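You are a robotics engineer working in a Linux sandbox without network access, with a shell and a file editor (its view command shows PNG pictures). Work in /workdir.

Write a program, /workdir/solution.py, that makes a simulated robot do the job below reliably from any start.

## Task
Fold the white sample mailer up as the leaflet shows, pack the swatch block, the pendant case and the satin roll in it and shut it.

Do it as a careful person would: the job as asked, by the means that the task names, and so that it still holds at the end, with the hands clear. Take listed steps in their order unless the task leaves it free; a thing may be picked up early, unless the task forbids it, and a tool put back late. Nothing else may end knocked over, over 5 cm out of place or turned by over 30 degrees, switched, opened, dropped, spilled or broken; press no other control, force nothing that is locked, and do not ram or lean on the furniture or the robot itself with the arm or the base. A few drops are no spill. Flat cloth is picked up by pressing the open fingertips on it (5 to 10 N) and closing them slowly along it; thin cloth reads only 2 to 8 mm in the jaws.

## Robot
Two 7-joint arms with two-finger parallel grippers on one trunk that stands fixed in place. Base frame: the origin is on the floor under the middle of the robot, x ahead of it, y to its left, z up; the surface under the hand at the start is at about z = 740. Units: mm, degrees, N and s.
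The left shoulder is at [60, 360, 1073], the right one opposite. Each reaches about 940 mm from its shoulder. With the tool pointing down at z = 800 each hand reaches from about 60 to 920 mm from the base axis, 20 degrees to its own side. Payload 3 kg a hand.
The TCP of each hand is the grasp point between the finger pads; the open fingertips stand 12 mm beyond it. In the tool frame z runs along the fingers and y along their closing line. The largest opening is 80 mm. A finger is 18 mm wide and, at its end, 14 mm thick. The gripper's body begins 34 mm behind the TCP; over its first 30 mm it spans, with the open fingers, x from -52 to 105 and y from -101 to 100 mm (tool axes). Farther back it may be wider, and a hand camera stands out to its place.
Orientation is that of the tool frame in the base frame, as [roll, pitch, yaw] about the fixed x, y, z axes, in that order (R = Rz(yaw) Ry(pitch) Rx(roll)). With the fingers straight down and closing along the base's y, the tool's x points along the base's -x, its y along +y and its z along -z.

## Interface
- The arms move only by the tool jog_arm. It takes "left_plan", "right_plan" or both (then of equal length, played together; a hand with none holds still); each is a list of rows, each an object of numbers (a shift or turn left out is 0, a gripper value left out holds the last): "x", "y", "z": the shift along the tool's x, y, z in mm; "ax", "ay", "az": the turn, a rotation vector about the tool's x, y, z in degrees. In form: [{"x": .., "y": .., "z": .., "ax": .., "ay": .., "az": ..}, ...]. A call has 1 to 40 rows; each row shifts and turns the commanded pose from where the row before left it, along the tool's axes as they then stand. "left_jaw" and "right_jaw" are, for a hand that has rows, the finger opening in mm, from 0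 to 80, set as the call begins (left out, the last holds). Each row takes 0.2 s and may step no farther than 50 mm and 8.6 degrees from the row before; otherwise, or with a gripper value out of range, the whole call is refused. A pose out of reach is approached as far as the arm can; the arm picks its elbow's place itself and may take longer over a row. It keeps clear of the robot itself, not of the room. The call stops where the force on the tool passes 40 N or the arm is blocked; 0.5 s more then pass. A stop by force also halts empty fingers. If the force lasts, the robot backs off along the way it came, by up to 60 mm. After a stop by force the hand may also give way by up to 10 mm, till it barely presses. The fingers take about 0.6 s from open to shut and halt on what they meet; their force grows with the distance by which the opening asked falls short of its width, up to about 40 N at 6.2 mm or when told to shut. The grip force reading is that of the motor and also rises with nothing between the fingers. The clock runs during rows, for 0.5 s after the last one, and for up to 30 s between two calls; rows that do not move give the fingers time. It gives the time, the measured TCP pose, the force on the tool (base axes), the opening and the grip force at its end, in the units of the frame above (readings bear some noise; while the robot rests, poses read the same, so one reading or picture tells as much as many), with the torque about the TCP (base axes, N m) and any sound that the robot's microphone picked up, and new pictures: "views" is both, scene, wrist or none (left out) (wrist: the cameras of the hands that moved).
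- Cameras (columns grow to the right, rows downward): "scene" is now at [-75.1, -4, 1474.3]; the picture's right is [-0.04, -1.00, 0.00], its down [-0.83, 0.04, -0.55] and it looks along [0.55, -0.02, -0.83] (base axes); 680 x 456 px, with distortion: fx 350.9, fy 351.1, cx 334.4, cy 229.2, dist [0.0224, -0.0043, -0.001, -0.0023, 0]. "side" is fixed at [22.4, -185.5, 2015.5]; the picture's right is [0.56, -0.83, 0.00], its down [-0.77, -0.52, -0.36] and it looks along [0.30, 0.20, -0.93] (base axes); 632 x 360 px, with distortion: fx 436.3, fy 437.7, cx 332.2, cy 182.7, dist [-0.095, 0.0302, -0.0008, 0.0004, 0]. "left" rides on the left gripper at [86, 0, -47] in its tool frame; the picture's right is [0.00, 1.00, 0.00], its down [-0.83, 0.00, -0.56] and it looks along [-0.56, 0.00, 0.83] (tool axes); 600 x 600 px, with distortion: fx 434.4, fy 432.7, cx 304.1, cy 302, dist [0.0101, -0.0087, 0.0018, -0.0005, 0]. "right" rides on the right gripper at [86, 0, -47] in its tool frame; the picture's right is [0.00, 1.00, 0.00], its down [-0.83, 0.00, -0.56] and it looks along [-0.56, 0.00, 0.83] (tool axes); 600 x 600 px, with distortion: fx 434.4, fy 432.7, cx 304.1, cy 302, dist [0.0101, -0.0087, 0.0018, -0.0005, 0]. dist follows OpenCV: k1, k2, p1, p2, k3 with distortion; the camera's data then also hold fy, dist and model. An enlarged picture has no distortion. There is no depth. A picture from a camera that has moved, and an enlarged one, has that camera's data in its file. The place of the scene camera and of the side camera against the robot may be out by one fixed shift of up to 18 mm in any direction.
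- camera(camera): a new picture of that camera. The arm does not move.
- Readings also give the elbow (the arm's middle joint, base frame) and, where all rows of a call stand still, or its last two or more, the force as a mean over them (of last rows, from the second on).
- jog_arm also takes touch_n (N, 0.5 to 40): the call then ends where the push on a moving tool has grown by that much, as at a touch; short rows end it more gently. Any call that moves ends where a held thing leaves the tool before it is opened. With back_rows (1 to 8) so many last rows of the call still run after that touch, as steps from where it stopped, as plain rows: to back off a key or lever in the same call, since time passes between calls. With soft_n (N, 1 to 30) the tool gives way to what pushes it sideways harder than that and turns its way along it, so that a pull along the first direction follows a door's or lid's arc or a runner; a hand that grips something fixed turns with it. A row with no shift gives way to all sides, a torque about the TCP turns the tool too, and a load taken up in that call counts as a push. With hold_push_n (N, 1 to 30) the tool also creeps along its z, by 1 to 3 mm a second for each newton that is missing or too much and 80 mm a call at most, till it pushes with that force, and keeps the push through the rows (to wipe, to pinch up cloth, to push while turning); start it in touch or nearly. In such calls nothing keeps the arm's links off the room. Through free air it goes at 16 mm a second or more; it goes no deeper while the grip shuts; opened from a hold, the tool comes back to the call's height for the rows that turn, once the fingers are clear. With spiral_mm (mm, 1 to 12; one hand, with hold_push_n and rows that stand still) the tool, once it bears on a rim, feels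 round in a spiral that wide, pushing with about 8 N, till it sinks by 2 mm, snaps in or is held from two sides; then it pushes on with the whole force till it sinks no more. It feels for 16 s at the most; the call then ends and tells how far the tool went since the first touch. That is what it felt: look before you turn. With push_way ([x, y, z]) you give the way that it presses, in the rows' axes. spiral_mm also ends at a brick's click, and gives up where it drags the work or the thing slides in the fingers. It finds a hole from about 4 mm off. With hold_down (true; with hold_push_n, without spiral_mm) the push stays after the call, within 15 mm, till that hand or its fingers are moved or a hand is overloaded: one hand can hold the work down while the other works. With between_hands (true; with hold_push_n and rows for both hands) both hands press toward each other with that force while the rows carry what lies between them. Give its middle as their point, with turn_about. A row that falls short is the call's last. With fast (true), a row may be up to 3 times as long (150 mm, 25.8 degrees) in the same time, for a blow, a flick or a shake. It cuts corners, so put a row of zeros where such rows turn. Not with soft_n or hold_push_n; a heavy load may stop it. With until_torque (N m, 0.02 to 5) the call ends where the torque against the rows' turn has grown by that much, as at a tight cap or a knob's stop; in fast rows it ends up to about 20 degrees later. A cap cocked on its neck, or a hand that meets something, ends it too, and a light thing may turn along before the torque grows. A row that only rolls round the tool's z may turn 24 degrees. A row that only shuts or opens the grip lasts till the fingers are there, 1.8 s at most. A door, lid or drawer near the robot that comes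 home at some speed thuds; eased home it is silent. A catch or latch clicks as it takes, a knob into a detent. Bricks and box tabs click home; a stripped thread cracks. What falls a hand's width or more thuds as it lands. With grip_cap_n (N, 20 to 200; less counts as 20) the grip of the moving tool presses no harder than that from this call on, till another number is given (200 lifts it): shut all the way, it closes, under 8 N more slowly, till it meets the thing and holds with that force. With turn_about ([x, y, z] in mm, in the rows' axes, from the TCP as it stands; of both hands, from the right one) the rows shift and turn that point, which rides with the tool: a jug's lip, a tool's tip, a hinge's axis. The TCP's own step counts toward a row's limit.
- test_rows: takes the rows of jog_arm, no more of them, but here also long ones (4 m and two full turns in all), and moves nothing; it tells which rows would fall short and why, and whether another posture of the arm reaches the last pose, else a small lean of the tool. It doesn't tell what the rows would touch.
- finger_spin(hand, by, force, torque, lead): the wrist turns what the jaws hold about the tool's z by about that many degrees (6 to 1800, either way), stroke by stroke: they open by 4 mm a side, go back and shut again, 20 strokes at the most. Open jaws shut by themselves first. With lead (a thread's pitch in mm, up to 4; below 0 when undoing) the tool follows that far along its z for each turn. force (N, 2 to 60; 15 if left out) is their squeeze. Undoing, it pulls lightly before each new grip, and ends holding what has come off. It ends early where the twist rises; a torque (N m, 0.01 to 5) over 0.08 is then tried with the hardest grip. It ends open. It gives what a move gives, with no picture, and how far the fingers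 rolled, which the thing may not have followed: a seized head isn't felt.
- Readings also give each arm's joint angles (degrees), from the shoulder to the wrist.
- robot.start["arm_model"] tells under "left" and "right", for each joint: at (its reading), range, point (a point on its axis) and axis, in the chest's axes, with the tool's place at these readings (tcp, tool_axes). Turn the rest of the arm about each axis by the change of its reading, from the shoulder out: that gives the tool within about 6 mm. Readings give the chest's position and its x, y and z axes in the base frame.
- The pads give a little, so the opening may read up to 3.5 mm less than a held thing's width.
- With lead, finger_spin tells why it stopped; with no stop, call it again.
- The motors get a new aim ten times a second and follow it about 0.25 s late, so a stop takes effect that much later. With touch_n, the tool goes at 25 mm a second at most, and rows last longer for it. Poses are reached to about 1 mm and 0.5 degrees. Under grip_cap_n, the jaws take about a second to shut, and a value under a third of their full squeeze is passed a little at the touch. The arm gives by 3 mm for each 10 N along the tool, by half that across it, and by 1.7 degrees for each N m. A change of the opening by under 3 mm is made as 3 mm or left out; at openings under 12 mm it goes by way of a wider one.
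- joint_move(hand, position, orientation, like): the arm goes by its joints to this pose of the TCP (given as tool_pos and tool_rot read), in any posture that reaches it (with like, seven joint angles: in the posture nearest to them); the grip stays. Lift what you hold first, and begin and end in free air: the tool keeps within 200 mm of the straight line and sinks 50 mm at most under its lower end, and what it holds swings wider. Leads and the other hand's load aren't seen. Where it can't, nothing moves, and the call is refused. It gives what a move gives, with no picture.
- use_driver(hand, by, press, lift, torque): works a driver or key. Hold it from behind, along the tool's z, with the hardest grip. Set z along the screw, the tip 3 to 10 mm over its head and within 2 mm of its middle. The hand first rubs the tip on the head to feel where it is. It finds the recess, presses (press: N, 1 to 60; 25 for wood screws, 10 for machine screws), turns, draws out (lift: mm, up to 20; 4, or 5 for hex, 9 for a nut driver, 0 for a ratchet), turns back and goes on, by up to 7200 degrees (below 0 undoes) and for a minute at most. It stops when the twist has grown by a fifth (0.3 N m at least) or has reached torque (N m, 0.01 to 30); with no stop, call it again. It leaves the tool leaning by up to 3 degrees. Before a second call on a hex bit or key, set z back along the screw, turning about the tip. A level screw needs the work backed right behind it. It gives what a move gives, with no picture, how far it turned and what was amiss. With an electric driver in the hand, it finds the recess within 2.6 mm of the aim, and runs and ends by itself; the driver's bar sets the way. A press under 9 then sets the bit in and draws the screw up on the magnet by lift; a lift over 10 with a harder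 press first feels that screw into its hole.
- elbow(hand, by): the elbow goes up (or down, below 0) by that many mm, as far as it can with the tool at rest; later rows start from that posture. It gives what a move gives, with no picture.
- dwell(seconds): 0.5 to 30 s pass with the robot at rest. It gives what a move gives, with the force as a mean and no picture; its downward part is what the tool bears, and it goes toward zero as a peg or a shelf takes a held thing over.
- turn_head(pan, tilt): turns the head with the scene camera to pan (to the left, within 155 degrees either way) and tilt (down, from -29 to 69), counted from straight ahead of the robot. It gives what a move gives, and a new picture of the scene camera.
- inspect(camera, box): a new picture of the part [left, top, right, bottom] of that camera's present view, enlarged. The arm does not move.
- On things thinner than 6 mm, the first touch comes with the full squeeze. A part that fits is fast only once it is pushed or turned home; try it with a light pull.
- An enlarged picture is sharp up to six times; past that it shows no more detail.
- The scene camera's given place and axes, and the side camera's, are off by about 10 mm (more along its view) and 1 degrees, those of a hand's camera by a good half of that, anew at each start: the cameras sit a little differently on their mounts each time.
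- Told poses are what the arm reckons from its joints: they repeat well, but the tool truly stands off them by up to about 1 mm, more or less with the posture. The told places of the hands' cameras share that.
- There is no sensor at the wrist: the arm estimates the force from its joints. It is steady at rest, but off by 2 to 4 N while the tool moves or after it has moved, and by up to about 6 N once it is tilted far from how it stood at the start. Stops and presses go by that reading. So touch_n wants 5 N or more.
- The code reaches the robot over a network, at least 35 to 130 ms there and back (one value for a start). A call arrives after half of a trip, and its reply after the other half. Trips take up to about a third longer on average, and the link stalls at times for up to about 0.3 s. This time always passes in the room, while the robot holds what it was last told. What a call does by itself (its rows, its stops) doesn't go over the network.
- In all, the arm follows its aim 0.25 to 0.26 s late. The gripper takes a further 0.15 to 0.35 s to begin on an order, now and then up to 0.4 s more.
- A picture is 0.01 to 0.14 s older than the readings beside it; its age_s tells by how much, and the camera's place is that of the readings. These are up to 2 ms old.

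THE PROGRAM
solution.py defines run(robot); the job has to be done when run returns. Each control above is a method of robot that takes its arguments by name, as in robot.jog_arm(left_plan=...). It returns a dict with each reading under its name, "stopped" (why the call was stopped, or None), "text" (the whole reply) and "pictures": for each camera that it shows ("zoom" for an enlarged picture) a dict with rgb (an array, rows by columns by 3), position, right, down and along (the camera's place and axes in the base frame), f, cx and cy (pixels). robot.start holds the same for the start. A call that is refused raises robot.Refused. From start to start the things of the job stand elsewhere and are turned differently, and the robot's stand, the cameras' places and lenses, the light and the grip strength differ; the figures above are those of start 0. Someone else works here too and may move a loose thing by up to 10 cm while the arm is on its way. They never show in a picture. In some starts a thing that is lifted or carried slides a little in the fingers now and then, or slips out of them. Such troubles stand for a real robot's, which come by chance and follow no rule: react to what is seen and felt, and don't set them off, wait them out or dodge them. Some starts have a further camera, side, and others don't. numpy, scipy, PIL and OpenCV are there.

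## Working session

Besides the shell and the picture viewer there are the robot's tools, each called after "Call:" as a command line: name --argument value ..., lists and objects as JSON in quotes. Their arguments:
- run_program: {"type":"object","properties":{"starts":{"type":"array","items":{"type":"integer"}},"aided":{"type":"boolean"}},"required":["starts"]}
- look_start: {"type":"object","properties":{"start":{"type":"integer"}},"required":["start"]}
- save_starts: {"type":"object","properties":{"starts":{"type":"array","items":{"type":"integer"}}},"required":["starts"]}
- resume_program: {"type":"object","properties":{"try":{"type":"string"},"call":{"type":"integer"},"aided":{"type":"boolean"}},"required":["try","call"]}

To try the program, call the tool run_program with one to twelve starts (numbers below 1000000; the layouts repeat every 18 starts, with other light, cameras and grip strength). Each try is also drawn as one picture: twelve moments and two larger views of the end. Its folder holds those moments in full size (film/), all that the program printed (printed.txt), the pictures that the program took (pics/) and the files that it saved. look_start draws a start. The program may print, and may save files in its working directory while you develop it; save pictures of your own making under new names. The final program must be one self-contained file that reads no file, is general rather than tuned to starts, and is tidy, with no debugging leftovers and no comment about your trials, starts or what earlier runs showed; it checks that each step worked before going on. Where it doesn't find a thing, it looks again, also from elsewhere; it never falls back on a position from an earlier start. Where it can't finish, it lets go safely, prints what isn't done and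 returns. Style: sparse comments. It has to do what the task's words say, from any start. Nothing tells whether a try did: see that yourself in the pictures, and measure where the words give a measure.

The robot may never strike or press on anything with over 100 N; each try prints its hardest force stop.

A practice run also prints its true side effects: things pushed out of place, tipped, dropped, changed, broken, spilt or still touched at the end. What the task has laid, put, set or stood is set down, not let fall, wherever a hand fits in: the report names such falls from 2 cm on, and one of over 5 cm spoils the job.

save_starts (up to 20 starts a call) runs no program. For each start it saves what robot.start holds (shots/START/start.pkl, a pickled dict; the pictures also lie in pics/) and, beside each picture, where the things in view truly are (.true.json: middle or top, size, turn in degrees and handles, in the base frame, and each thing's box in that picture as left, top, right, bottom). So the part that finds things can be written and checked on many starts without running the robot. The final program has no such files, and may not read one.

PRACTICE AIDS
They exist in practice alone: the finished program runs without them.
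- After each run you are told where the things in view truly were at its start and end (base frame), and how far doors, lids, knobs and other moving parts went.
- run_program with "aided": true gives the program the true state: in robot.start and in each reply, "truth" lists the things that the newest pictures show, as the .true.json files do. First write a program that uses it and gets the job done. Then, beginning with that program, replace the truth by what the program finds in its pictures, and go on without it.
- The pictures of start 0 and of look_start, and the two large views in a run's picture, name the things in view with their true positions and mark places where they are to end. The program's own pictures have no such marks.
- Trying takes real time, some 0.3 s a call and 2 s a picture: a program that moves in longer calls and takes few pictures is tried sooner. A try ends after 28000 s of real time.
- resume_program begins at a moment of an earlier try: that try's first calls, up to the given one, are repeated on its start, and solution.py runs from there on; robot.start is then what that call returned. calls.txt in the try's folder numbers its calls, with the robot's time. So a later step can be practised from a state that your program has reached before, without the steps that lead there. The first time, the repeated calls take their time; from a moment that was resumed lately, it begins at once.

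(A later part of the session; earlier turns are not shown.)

```bash
cd /workdir/fin; cat e_rig.py
```

```text
# ---------------------------------------------------------------- moving

def rotation_between(a, b):
    return Rotation.from_matrix(a[1].T @ b[1]).as_rotvec(degrees=True)


def row_between(a, b):
    values = np.r_[(b[0] - a[0]) @ a[1], rotation_between(a, b)].round(4)
    return dict(zip(('x', 'y', 'z', 'ax', 'ay', 'az'), values.tolist()))


def between(a, b, share):
    return (a[0] + share * (b[0] - a[0]),
            a[1] @ Rotation.from_rotvec(share * rotation_between(a, b), degrees=True).as_matrix())


def subdivide(paths, step, twist):
    """Cuts equally long lists of poses into short rows that keep in time with each other."""
    tracks = [[] for _ in paths]
    for legs in zip(*[zip(path, path[1:]) for path in paths]):
        size = max(max(math.dist(a[0], b[0]) / step, np.linalg.norm(rotation_between(a, b)) / twist) for a, b in legs)
        count = max(1, math.ceil(size - 1e-6))
        for track, (a, b) in zip(tracks, legs):
            track += [between(a, b, k / count) for k in range(1, count + 1)]
    return tracks


class Hand:
    """One arm. A pose is the position and the orientation matrix of its TCP."""

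    def __init__(self, rig, name):
        self.rig, self.name, self.side = rig, name, SIDE[name]
        self.arm = Arm(name, rig.now['arm_model'][name], rig.now['chest position'], rig.now['chest axes'])
        self.home = vec(380, -580 * self.side, SAFE + 60), down(180)
        self.aim, self.hold = self.pose, None

    @property
    def pose(self):
        return (vec(*self.rig.now[self.name + '_tool_pos']),
                Rotation.from_euler('xyz', self.rig.now[self.name + '_tool_rot'], degrees=True).as_matrix())

    @property
    def gap(self):
        return self.rig.now[self.name + '_finger_gap']

    def tip(self, frame, tool_point=TIP):
        p, R = self.pose
        return frame.local(p + R @ tool_point)

    def reaches(self, *poses):
        return self.arm.posture(poses)[0] > 4

    def go(self, *poses, **options):
        return self.rig.move({self: poses}, **options)

    def slide(self, shift, rows, **options):
        p, R = self.aim
        return self.go(*[(p + shift * k / rows, R) for k in range(1, rows + 1)], **options)

    def stay(self, rows, **options):
        return self.go(*[self.aim] * rows, **options)

    def jaws(self, gap, cap=200):
        """Sets the opening and waits till the fingers rest."""
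        self.stay(4, jaw=gap, grip_cap_n=cap)
        before = gap
        for _ in range(4):
            if abs(self.gap - before) < .7:
                break
            before = self.gap
            self.stay(1)
        return self.gap

    def feel(self, pose, outward=W):
        """Brings the fingertip up against something hard near the pose; tells how much farther out that lies."""
        p, R = pose
        self.go((p + 7 * outward, R))
        for depth in (3, 6, 9):
            self.go((p - depth * outward, R), step=3)
            found = (self.pose[0] - p) @ outward
            if found + depth > 1.6:
                return found
        raise Trouble('the fingertip meets nothing')

    def feel_edge(self, box, pose, outward):
        """Feels for an edge of the mailer, and corrects the mailer's place by it."""
        outward = box.R @ outward
        box.centre = box.centre + self.feel(pose, outward) * outward

    def keep_pressing(self, force, way=-W, rows=7):
        self.stay(rows, hold_push_n=force, hold_down=True, push_way=(unit(way) @ self.aim[1]).tolist())
        self.hold = force, way

    def pin(self, pose, force, drag=np.zeros(3)):
        """Pins the card to the table, and keeps pressing while the other hand works."""
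        self.go(raised(pose, 10))
        self.go(raised(pose, 2), step=4)
        self.keep_pressing(force, drag - W - .33 * unit((pose[0] - self.arm.shoulder) * (1, 1, 0)))

    def lift(self, by, step=15):
        """Rises off something that it may have been pressing on, and takes its bearings anew."""
        self.aim = self.pose
        goal = raised(self.aim, by)
        if self.go(goal, step=step, slack=40, jolts=True):
            self.go(goal, step=step, slack=40)
        self.aim = self.pose

    def travel(self, pose, then=()):
        """Goes to the pose from above, in a posture that also suits the poses to come."""
        if self.aim[0][2] < SAFE - 5:
            self.go(raised(self.aim, SAFE - self.aim[0][2]), step=45, slack=60)
        high = raised(pose, max(0, SAFE - pose[0][2]))
        roomy = vec(450, -250 * self.side, high[0][2]), high[1]
        for share in (0, .25, .5, .75):
            via = between(high, roomy, share)
            if self.swing_to(via, self.arm.posture([via, pose, *then])[1]):
                if math.dist(self.aim[0], pose[0]) > 1:
                    self.go(high, pose, step=45)
                return
        raise OutOfReach(f'the {self.name} arm finds no way')

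    def swing_to(self, pose, posture):
        angles = Rotation.from_matrix(pose[1]).as_euler('xyz', degrees=True)
        try:
            stop = self.rig.call('joint_move', hand=self.name, position=pose[0].tolist(),
                                 orientation=angles.tolist(), like=np.degrees(posture).tolist())['stopped']
        except Trouble:
            return False
        self.aim = pose if not stop and math.dist(self.pose[0], pose[0]) < 4 else self.pose
        if stop:
            raise Trouble(stop)
        return True

    def park(self):
        if math.dist(self.aim[0], self.home[0]) > 10:
            self.travel(self.home)

    def view_from(self, frame, target, bearing=None, tilt=15, distance=430, swing=0):
        """A picture of the target from about that bearing, or from nearer to the arm's own side."""
        own = frame.bearing(self.arm.shoulder)
        wanted = own if bearing is None else bearing
        for share, flatter, scale in ((0, 0, 1), (0, 10, 1), (.3, 10, .95), (.5, 15, .9), (.5, -10, 1), (1, 20, .85)):
            heading, slope = wanted + share * wrap(own - wanted), tilt + flatter
            level = vec(cos(heading), sin(heading), 0)
            S = turn(level, swing * (1 - share))
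            eye = target + scale * distance * S @ (sin(slope) * level + cos(slope) * W)
            pose = frame.pose(eye, S @ leaning(heading, slope - 27), CAMERA)
            if self.reaches(pose, raised(pose, max(0, SAFE - pose[0][2]))):
                try:
                    self.travel(pose)
                    return self.rig.view(self.name)
                except OutOfReach:
                    pass
        raise OutOfReach(f'the {self.name} camera cannot be brought to look')


class Rig:
    """The robot, its newest readings, and the corrections found for its cameras."""

    def __init__(self, robot):
        self.robot, self.now, self.clicks = robot, robot.start, 0
        self.left, self.right = self.hands = [Hand(self, name) for name in HANDS]
        self.corrections = {}

    def call(self, name, **arguments):
        try:
            reply = getattr(self.robot, name)(**arguments)
        except self.robot.Refused as refusal:
            raise Trouble(f'{name} was refused: {refusal}') from None
        if 'left_tool_pos' in reply:
            self.now = reply
        self.clicks += str(reply.get('heard')).count('click')
        return reply

    def move(self, paths, step=30, twist=7, jaw=None, carrying=False, jolts=False, slack=15, **options):
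        """Takes hands together along their lists of poses. True if a touch ended the move."""
        tracks = subdivide([[hand.aim, *path] for hand, path in paths.items()], step, twist)
        pressing, done, renewals = 'hold_push_n' in options, 0, 0
        for hand in paths:
            hand.hold = None
        while done < len(tracks[0]):
            for hand, track in zip(paths, tracks):
                poses = [hand.aim] + track[done:done + 40]
                options[hand.name + '_plan'] = [row_between(a, b) for a, b in zip(poses, poses[1:])]
                if jaw is not None:
                    options[hand.name + '_jaw'] = float(jaw)
            stop = self.call('jog_arm', **options)['stopped']
            short = 0
            for hand, track in zip(paths, tracks):
                goal = track[done:done + 40][-1]
                miss = math.dist(hand.pose[0], goal[0])
                hand.aim, short = hand.pose if stop or pressing or miss > 8 else goal, max(short, miss)
            if not stop:
                if short > slack and not pressing:
                    raise OutOfReach('a place is out of reach')
                done += 40
                continue
            overload, row = 'passed its limit' in stop, re.search(r'row (\d+)', stop)
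            holder = next((hand for hand in self.hands if hand.hold and overload), None)
            jolted = holder and f'{holder.name} hand' in stop and renewals < 3
            if holder:
                # An overload of either hand ends a hold.
                holder.aim, renewals = holder.pose, renewals + 1
                holder.keep_pressing(*holder.hold)
            if row and (jolted or 'held thing left' in stop and not carrying):
                done += int(row[1]) - 1
            elif 'as much as was asked' in stop or overload and jolts:
                return True
            else:
                raise Trouble(stop)
        return False

    def park(self):
        for hand in self.hands:
            hand.park()

    def view(self, camera):
        """A new picture, with the robot's own parts masked."""
        picture = self.call('camera', camera=camera)['pictures'][camera]
        view = View(picture, self.corrections.get(camera, np.zeros(6)))
        for hand in self.hands:
            (p, R), boxes = hand.pose, hand_boxes(hand.gap)
            for box in boxes[:4] if hand.name == camera else boxes:
                view.hide_hull(p + box @ R.T)
            if hand.name != camera:
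                view.hide_spheres(*hand.arm.spheres(np.radians(self.now[hand.name + '_joint angles'])))
        return view
```

```bash
cd /workdir/fin; cat f_fold.py
```

```text
# ---------------------------------------------------------------- folding the walls

SKIM = .8


def pin_for_front(left, right, box):
    """The right hand goes down first, as it has to pass under the left arm."""
    at = box.poser(down(0, 0, 1), (0, -14, 12))
    hold = box.pose((-25, 15, 3), leaning(-90, -35), (-6, 0, 12))
    right.jaws(0)
    right.travel(at(100, -150, 150), [at(40, -130, 0), at(40, -30, 10)])
    right.go(at(40, -135, 30 if box.folds['front'] < 20 else 70))
    left.jaws(80)
    left.travel(raised(hold, 200), [hold])
    left.pin(hold, 21, drag=box.R @ vec(0, -.3, 0))


def fold_front(left, right, box):
    """Scoops the front wall off the table and bends it well past upright, as it springs back."""
    u, nail = 40, (0, -14, 12)
    at = box.poser(down(0, 0, 1), nail)

    def arc(angle, radius, lean):
        return box.pose((u, -71.5 - radius * cos(angle), floor + radius * sin(angle)),
                        down(0, np.clip((angle - 45) * .3, 0, 12), lean), nail)

    # The table may end close by, so its height is felt on the card.
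    floor = right.feel(at(u, -117, 3)) - SKIM
    right.go(at(u, -117, floor + 10), at(u, -129, floor + 10), at(u, -129, floor + 4), at(u, -129, floor + 1.3))
    right.go(at(u, -120, floor), step=3)
    radius = -75 - right.tip(box, nail)[1]
    right.go(arc(0, radius, 1), step=3)
    right.go(*[arc(a, radius, 1) for a in range(4, 46, 4)])
    right.go(*[arc(a, 52 - a / 10, (45 - a) / 4) for a in range(50, 91, 8)],
             *[arc(a, 43.5, -12) for a in range(98, 131, 8)])
    left.lift(30)
    left.go(box.pose((-100, 150, 200), leaning(-90, -35), (-6, 0, 12)), step=45)
    right.go(box.pose((u, -39, 10), down(0, 12, -8), nail), step=2, touch_n=14)
    _, v, w = right.tip(box, nail)
    reached = math.degrees(math.atan2(w - floor, -71.5 - v))
    right.go(*[arc(a, 43.5, -10) for a in np.arange(reached - 4, 66, -6)], arc(66, 80, -10))


def pin_for_back(right, box):
    at = box.poser(leaning(-90, 25), (6, 0, 12))
    right.jaws(0)
    right.travel(at(-20, -44, 123), [at(-20, -44, 3)])
    right.go(at(-20, -25, 80), at(-20, -32, 20))
    right.pin(at(-20, -44, 3), 22, drag=box.R @ vec(0, .2, 0))


def fold_back(left, right, box):
    """Lifts the lid and the back wall as one, then bends the wall past upright by itself."""
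    scoop = box.poser(down(180, 0, -1), (0, -14, 12))
    edge, floor = (-9, 0, 12), 0

    def at(v, w, lean):
        return box.pose((0, v, floor + w), leaning(90, lean), edge)

    def arc(angle, radius, lean, under=0):
        return at(71.5 + radius * cos(angle) - under * sin(lean), radius * sin(angle) - under * cos(lean), lean)

    def swing(angle, radius):
        return scoop(0, 71.5 + radius * cos(angle), floor + radius * sin(angle))

    left.jaws(0)
    left.travel(scoop(0, 318, 150), [scoop(0, 318, 0), arc(70, 120, 50), arc(88, 43, 42), arc(138, 43, 10)])
    left.go(scoop(0, 318, 30))
    floor = .4 + left.feel(scoop(0, 318, 0))
    left.go(scoop(0, 318, floor - 1))
    left.feel_edge(box, scoop(0, 310, floor - 1), V)
    # A first lift leaves the lid off the table, so that the fingers can get under it.
    left.go(*[swing(a, 236 - .16 * a) for a in range(2, 31, 2)])
    left.go(*[swing(a, 239 - .26 * a) for a in range(28, 9, -3)])
    left.go(scoop(0, 314, floor + 40), step=3)
    left.go(scoop(0, 330, 45), at(335, 40, 18), at(325, 8, 18))
    left.go(arc(6, 236, 18, 17), step=8)
    left.go(*[arc(a, 236 - .12 * a, min(58, 6 + 2 * a), 17) for a in range(8, 31, 2)])
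    left.go(arc(40, 213, 66), arc(50, 211, 70), arc(60, 208, 74), arc(71, 205, 76), step=12)
    left.go(arc(70, 165, 76), arc(69, 120, 64), arc(70, 80, 55), step=10)
    left.go(at(106, 74, 40), at(113, 68, 25), at(112, 45, 25), step=10)
    left.go(at(108, 31, 25), at(95, 35, 34), arc(68, 42, 37), arc(80, 42, 39), arc(95, 42, 36), arc(110, 42, 30),
            arc(118, 41.5, 25), arc(124, 39.5, 22), step=8)
    left.go(*[arc(a, 40, 22 - .4 * (a - 124)) for a in range(126, 150, 2)], touch_n=10)
    _, v, w = left.tip(box, edge)
    reached = math.degrees(math.atan2(w - floor, v - 71.5))
    left.go(*[arc(a, 41, min(42, 14 + .6 * (140 - a))) for a in np.arange(reached - 4, 68, -4)],
            at(150, 50, 42), at(220, 150, 20))
    away = box.poser(leaning(-90, 25), (6, 0, 12))
    right.lift(14)
    right.go(away(-20, -32, 20), away(-20, -25, 80), away(-20, -60, 120))


# ---------------------------------------------------------------- ears and sides

def on_ear(side, end, wall, angle, along, behind):
    """A point behind an ear of the front (end -1) or back (end 1) wall, at mid height."""
    inward = along * sin(angle) - behind * cos(angle)
    return vec(side * (104.7 + along * cos(angle) + behind * sin(angle)),
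               end * (71.5 + 30 * cos(wall) - inward * sin(wall)), 1.5 + 30 * sin(wall) + inward * cos(wall))


def back_ear_path(side, box):
    """Ways to get behind the ear, to sweep it round and to leave it, with one of the open fingers."""
    wall, finger, corner = box.folds['back'], (0, side * 54, 12), (-9, side * 54, 12)

    def early(angle):
        lean = np.interp(angle, (0, 45, 90), (25, 18, 12))
        R = mirrored(side, -angle, lean * cos(angle) + angle / 18, -lean * sin(angle))
        return box.pose(on_ear(side, 1, wall, angle, 56, 2), R, finger)

    def late(angle, shift=0):
        R = mirrored(side, -90, 5, -np.interp(angle, (90, 150), (12, 18)))
        return box.pose(on_ear(side, 1, wall, angle, 50, 1.5) + shift, R, corner)

    start = on_ear(side, 1, wall, 0, 56, 16)
    return ([box.pose(start + (side * u, 0, w), mirrored(side, 0, 25), finger) for u, w in ((30, 40), (30, 0), (0, 0))],
            [early(a) for a in range(0, 91, 15)] + [late(a) for a in np.linspace(100, 172, 8)],
            [late(a) for a in (*np.linspace(164, 80, 12), 62)] + [late(62, vec(side * 15, 0, 55))])


def front_ear_path(side, box):
    wall = box.folds['front']
    R = mirrored(side, -90, 5, np.clip((90 - wall) * .45, 0, 8))

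    def arc(angle, slack=0, shift=0):
        behind = 9 * abs(cos(angle)) + 7 * abs(sin(angle)) + 1.5 + slack
        point = on_ear(side, -1, wall, angle, np.interp(angle, (130, 170), (50, 46)), behind)
        return box.pose(point + shift, R, (0, side * 47, 12))

    return ([arc(0, 16, vec(side * u, 0, w)) for u, w in ((20, 60), (20, 0), (0, 0))],
            [arc(a) for a in np.linspace(0, 172, 15)],
            [arc(a) for a in (*np.linspace(164, 80, 12), 66)] + [arc(66, 0, vec(side * 15, 0, 55))])


def fold_ears(hand, paths):
    hand.jaws(80)
    approach, sweep, _ = paths[0]
    hand.travel(raised(approach[0], 60), approach + sweep[::2])
    for approach, sweep, retreat in paths:
        hand.go(*approach)
        hand.go(*sweep, step=10)
        hand.go(*retreat, step=8)


def pin_side(hand, box):
    at = box.poser(mirrored(hand.side, -90, 8))
    hand.jaws(0)
    hand.travel(at(hand.side * 150, 0, 130), [at(hand.side * 135, 0, 3)])
    hand.go(at(hand.side * 135, 0, 80))
    hand.pin(at(hand.side * 135, 0, 3), 20)


def unpin_side(hand, box):
    hand.lift(14)
    hand.go(box.pose((hand.side * 190, 0, 110), mirrored(hand.side, -90, 8)))


def pin_ears(left, box):
    """Presses both left ears down, which holds the front and back walls upright."""
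    at = box.poser(down(180, 0, 3))
    left.jaws(80)
    left.travel(at(-170, 0, 130), [at(-94, 0, 48)])
    left.go(at(-106, 5, 95), at(-106, 12, 70))
    left.go(at(-106, 12, 52), step=2, touch_n=5)
    left.slide(box.R @ vec(0, -16, 0), 8, hold_push_n=12)
    for gap in range(73, 37, -7):
        left.slide(box.R @ vec(2, .5, 0), 5, jaw=gap, hold_push_n=22)
    left.keep_pressing(22, left.aim[1][:, 2], rows=5)


def unpin_ears(left, box):
    at = box.poser(down(180))
    left.lift(12)
    left.go(at(-100, -5, 70), at(-110, -30, 90), at(-190, -30, 120))


def at_side(hand, box, u, w, lean=0, across=0):
    """A pose at the middle of the hand's own side, for a point across the fingertips toward the box."""
    side = hand.side
    return box.pose((side * u, 4 - 4 * side, w), mirrored(side, -90, lean), (0, side * across, 12))


def lift_edge(hand, box):
    """Gets the fingertip a hold on the edge of a flat side; tells the table's height."""
    def at(u, w):
        return at_side(hand, box, u, floor + w, -1, 14)

    floor = 0
    hand.go(at(230, 30))
    floor = hand.feel(at(228, 0))
    hand.go(at(228, -SKIM))
    hand.feel_edge(box, at(218.3, -SKIM), hand.side * U)
    # A first lift leaves the edge off the table, so that it is met higher up on the finger.
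    hand.go(*[at(u, w) for u, w in ((216.5, -SKIM), (216.2, 2), (215.3, 7), (213, 15), (208.5, 26), (203, 37))])
    hand.go(*[at(u, w) for u, w in ((206, 33), (209, 28), (212, 23), (215, 19), (218, 16), (221, 14), (226, 13))])
    hand.go(at(226, 3), at(226, .3))
    hand.feel_edge(box, at(217.3, .3), hand.side * U)
    hand.go(at(216, .3))
    return floor


def scoop_side(hand, box):
    """Scoops a side up and pushes it over the ears."""
    def arc(angle, radius, lean=-1, across=14, hinge=.4):
        return at_side(hand, box, 108 + radius * cos(angle), floor + hinge + radius * sin(angle), lean, across)

    folds = np.cumsum([box.folds[name] for name in WALLS[hand.name]])
    floor, start = 0, math.degrees(math.atan2(sin(folds) @ (53, 7, 50) - 12, cos(folds) @ (53, 7, 50)))
    hand.jaws(0)
    hand.travel(arc(53, 150), [arc(0, 120), at_side(hand, box, 99, 13, 0, 5)])
    hand.go(arc(44, 129))
    if start < 3:
        floor = lift_edge(hand, box)
    else:
        hand.go(arc(start + 10, 125), arc(start, 120))
    hand.go(*[arc(a, np.interp(a, (3, 8, 22, 30), (107.3, 106, 102.5, 101)))
              for a in (3, 8, 15, 22, 30, 38, *range(44, 77, 8)) if a >= start])
    hand.stay(5, jaw=56)
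    hand.go(*[arc(a, 101, .3 * (a - 76), 42) for a in (94, 100)])
    hand.go(*[arc(a, 50, 8, 42, 54.5) for a in range(118, 151, 8)])
    hand.go(*[arc(a, 50, 10, 42, 54.5) for a in range(158, 183, 8)])


def catch_side(hand, box):
    """Pushes a side that has sprung half open back over the ears."""
    def on_inner_wall(folds):
        outer, roof, inner = np.cumsum(folds)
        u = 108 + 53 * cos(outer) + 7 * cos(roof) + 36 * cos(inner) + 8 * sin(inner)
        w = 1.5 + 53 * sin(outer) + 7 * sin(roof) + 36 * sin(inner) - 1.5 * cos(inner)
        return at_side(hand, box, u, w, 10, 47)

    way = [on_inner_wall(folds) for folds in np.linspace([box.folds[n] for n in WALLS[hand.name]], (82, 82, 42), 8)]
    start = way[0][0] + box.R @ vec(20 * hand.side, 0, 25), way[0][1]
    hand.jaws(80)
    hand.travel(raised(start, 30), [way[0], way[-1]])
    hand.go(start, *way, step=8)
    for gap in (68, 56):
        hand.go(*[at_side(hand, box, 74, 45, 10, gap / 2)] * 3, jaw=gap)


def roll_side(hand, box):
    """Rolls a side over the ears and down inside them, ending astride it."""
    outer, roof, _ = (box.folds[name] for name in WALLS[hand.name])
    (scoop_side if outer < 30 or roof < 30 else catch_side)(hand, box)
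    hand.go(at_side(hand, box, 74, 43.3, 10, 28), step=5)
    for gap, u, w, lean in ((44, 75, 34.3, 7), (35, 77, 22.3, 3), (28, 83, 16.3, 1), (22, 87.8, 16.3, 0)):
        hand.go(*[at_side(hand, box, u, w, lean, gap / 2)] * 3, jaw=gap, jolts=True)


def straddle_side(hand, box):
    hand.jaws(34)
    hand.travel(at_side(hand, box, 102, 80), [at_side(hand, box, 102, 12)])
    if hand.go(at_side(hand, box, 102, 20), step=5, touch_n=10):
        raise Trouble('something is in the way of taking the side wall')


def seat_side(hand, box, clicks):
    """Pinches the double wall. Leaning out lifts the tabs toward their slots, leaning in drives them home."""
    for force in (22, 26, 22, 28, 28):
        for gap, u, lean in ((14, 101.8, 0), (5, 104.7, 2)):
            hand.go(*[at_side(hand, box, u, 16.3, lean)] * 5, jaw=gap, jolts=True)
            hand.go(*[at_side(hand, box, u, 16.3, 5)] * 2, jolts=True)
        hand.go(at_side(hand, box, 104.7, 15), jolts=True)
        if hand.gap < 7.5:
            raise Trouble(f'the {hand.name} side is not between the fingers')
        if hand.gap < 11:
            hand.stay(8, hold_push_n=force, jolts=True)
            hand.go(*[(hand.aim[0], at_side(hand, box, 0, 0, -3)[1])] * 3, hold_push_n=force, jolts=True)
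            hand.stay(8, jaw=15, hold_push_n=force, jolts=True)
            hand.stay(4, hold_push_n=28, jolts=True)
            if hand.rig.clicks >= clicks or hand.tip(box)[2] < 10.3:
                return
            hand.lift(13)
    raise Trouble(f'the tabs of the {hand.name} side do not go home')


def clamp_side(hand, box):
    """Takes the double wall near the front, out of the other hand's way, and holds the box by it."""
    def at(w):
        return box.pose((hand.side * 104.5, -52, w), mirrored(hand.side, -90))

    hand.jaws(30)
    hand.travel(at(70), [at(11)])
    if hand.go(at(14), step=5, touch_n=10):
        raise Trouble('something is in the way of taking the side wall')
    hand.go(at(11))
    hand.stay(3, hold_push_n=8)
    if not 7 < hand.jaws(0, cap=20) < 12:
        raise Trouble('the side wall is not between the fingers')
    hand.keep_pressing(18, rows=5)


def release_side(hand):
    if hand.gap > 6:
        hand.jaws(80)
    hand.lift(90, step=45)
    hand.park()


# ---------------------------------------------------------------- the lid

LID, TUCK = 139.2, 46.5


def lid_hinge(box):
    return vec(0, 71.5 + 52.8 * cos(box.folds['back']), 1.5 + 52.8 * sin(box.folds['back']))


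def lid_lean(box):
    """The lid's lean from upright toward the front."""
    return box.folds['back'] + box.folds['lid'] - 90


def lid_axes(lean):
    """Along a panel that leans so far, and out of its inner face."""
    return vec(0, -sin(lean), cos(lean)), vec(0, -cos(lean), -sin(lean))


def fold_wings(rig, box):
    """Both hands work as mirror images, so that their pushes on the light box cancel."""
    along, inner = lid_axes(lid_lean(box))

    def pose(side, u, ahead, angle, up, tool_point):
        out = side * U * cos(angle) + inner * sin(angle)
        return box.pose(lid_hinge(box) + side * u * U + ahead * inner + up * along,
                        axes(-cos(28) * out - sin(28) * along, along), tool_point)

    def grip(side, angle, depth):
        return pose(side, 97.3 + depth * cos(angle), depth * sin(angle), angle, 100, TIP)

    def push(side, u, ahead, gap):
        return pose(side, u, ahead - gap / 2, 0, 106, (9, 0, 12))

    def go(kind, *rows, **options):
        rig.move({hand: [kind(hand.side, *row) for row in rows] for hand in rig.hands}, **options)

    for hand in rig.hands[::-1]:
        s = hand.side
        hand.jaws(50)
        hand.travel(raised(grip(s, 0, 68), 40), [grip(s, 0, 22), grip(s, 55, 22), push(s, 72, 4, 6)])
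    go(grip, (0, 68), (0, 22))
    go(grip, *[(0, 22)] * 8, jaw=0, grip_cap_n=20)
    if not all(1.5 < hand.gap < 5 for hand in rig.hands):
        raise Trouble('a wing is not between the fingers')
    go(grip, *[(a, 22) for a in range(5, 56, 5)])
    go(grip, *[(a, 22) for a in (50, 45, 40, 35, 30, 30, 30)])
    go(grip, *[(30, 22)] * 3, jaw=36)
    go(grip, (30, 62))
    # The front finger rolls the wing round, then the jaws press it flat on the lid.
    go(push, (152, 15, 36), (137, 15, 36))
    go(push, (132, 18, 36), (127, 24, 36), (120, 29.5, 36), (110, 33, 36), (99, 33.5, 36), (90, 32.5, 36), step=6)
    go(push, (90, 28, 30), (90, 28, 30), (82, 27.5, 30), jaw=30, step=4)
    go(push, (82, 20, 22), (82, 20, 22), (70, 19.5, 22), jaw=22, step=4)
    go(push, (70, 10, 12), (70, 10, 12), *[(70, 3, 5)] * 6, jaw=0, step=4)
    go(push, *[(70, 10, 12)] * 4, jaw=12)
    go(push, (70, 20, 22), (70, 20, 22), (82, 20, 22), jaw=22, step=4)
    go(push, (82, 28, 30), (82, 28, 30), (90, 28, 30), (100, 28, 30), (112, 28, 30), jaw=30, step=3)
    go(push, (165, 28, 30))


def pin_box(right, box):
    at = box.poser(leaning(0, 42))
    right.jaws(0)
    right.travel(at(170, 0, 150), [at(110.5, 0, 55)])
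    right.go(at(110.5, 0, 65))
    right.go(at(110.5, 0, 48), step=2, touch_n=6)
    right.keep_pressing(20, box.R @ vec(-.05, 0, -1), rows=5)
    if abs(right.tip(box)[2] - 53) > 7:
        raise Trouble('the side wall is not under the fingertips')


def unpin_box(right, box):
    right.lift(14)
    right.go(box.pose((170, 0, 130), leaning(0, 42)))


def on_lid(box, lean, along=LID):
    return lid_hinge(box) + 35 * U + along * lid_axes(lean)[0]


def bend_tuck(left, box):
    """Takes the tuck flap, stands the lid upright by it, and starts the flap's crease."""
    lean, bend = lid_lean(box), box.folds['tuck']

    def grip(lean, bend, depth=18):
        along = lid_axes(lean + bend)[0]
        return box.pose(on_lid(box, lean) + depth * along, axes(-along, -U))

    def sweep(start, end):
        count = int(np.abs(np.subtract(end, start)).max() / 4) + 2
        left.go(*[grip(*row) for row in np.linspace(start, end, count)])

    left.jaws(60)
    left.travel(grip(lean, bend, 110), [grip(lean, bend), grip(15, 0), grip(-4, 55)])
    left.go(grip(lean, bend, 80), grip(lean, bend))
    if not 1.5 < left.jaws(0, cap=20) < 5:
        raise Trouble('the tuck flap is not between the fingers')
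    beyond = -.8 * lean
    sweep((lean, bend), (beyond, bend))
    sweep((beyond, bend), (-4, bend))
    sweep((-4, bend), (-4, 55))
    sweep((-4, 55), (0, 27))
    left.jaws(46)
    left.go(grip(0, 27, 62))


def shut_lid(left, box):
    """Two fingers astride the tuck's crease keep it bent while the lid comes down."""
    gap = 46

    def on_end(lean, bend, above=0):
        along, inner = lid_axes(lean + bend)
        return box.pose(on_lid(box, lean) + TUCK * along - 1.5 * sin(bend) * inner + above * W,
                        down(180, 0, 15), (0, -gap / 2 - 7, 12))

    def astride(lean, bend, depth):
        along, inner = lid_axes(lean + bend)
        slant = math.degrees(math.asin((depth * sin(bend) + 1.5 - 1.5 * cos(bend)) / gap))
        return box.pose(on_lid(box, lean) + depth * along - 1.5 * inner,
                        down(180, 0, 90 - lean - slant), (0, -gap / 2, 12))

    def on_top(lean, slant, above=0):
        return box.pose(on_lid(box, lean, 95) - (1.5 + above) * lid_axes(lean)[1],
                        down(180, 0, 90 - lean - slant), (0, gap / 2, 12))

    lean, bend = lid_lean(box), box.folds['tuck']
    way = [(17, 82, 38), (22, 90, 36), (28, 96, 33), (35, 102, 31), (42, 107, 28)]
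    left.jaws(gap)
    if lean + bend < 70:
        left.travel(on_end(lean, bend, 40), [on_end(lean, bend), astride(*way[0]), on_top(90, 2)])
        left.go(on_end(lean, bend, 3))
        left.go(*[on_end(*row) for row in np.linspace((lean, bend), (max(12, lean + 3), 72), 5)], step=8)
    else:
        left.travel(raised(astride(lean, bend, 36), 50), [astride(lean, bend, 36), on_top(90, 2)])
        left.go(*[astride(*row) for row in np.linspace((lean, bend, 36), (lean + 4, max(bend, 90), 34), 4)], step=8)
    left.go(*[astride(*row) for row in way if row[0] > lean + 4] or [left.aim], step=8)
    for bend in (117, 125):
        left.go(astride(50, bend - 4, 27), astride(57, bend - 2, 26), astride(65, bend, 25), step=8)
        if not left.go(astride(71, bend, 24), astride(77, bend, 21), step=3, touch_n=10):
            break
        left.go(astride(65, bend, 25), astride(57, bend - 2, 26), step=8)
    else:
        raise Trouble('the tuck flap does not get in behind the front wall')
    left.go(on_top(78, 20), on_top(79, 10), on_top(81, 2), step=5)
    left.go(on_top(86, 2), on_top(92, 2), step=4)
    left.go(on_top(90, 2), on_top(90, 2, 30), on_top(90, 2, 100))
```

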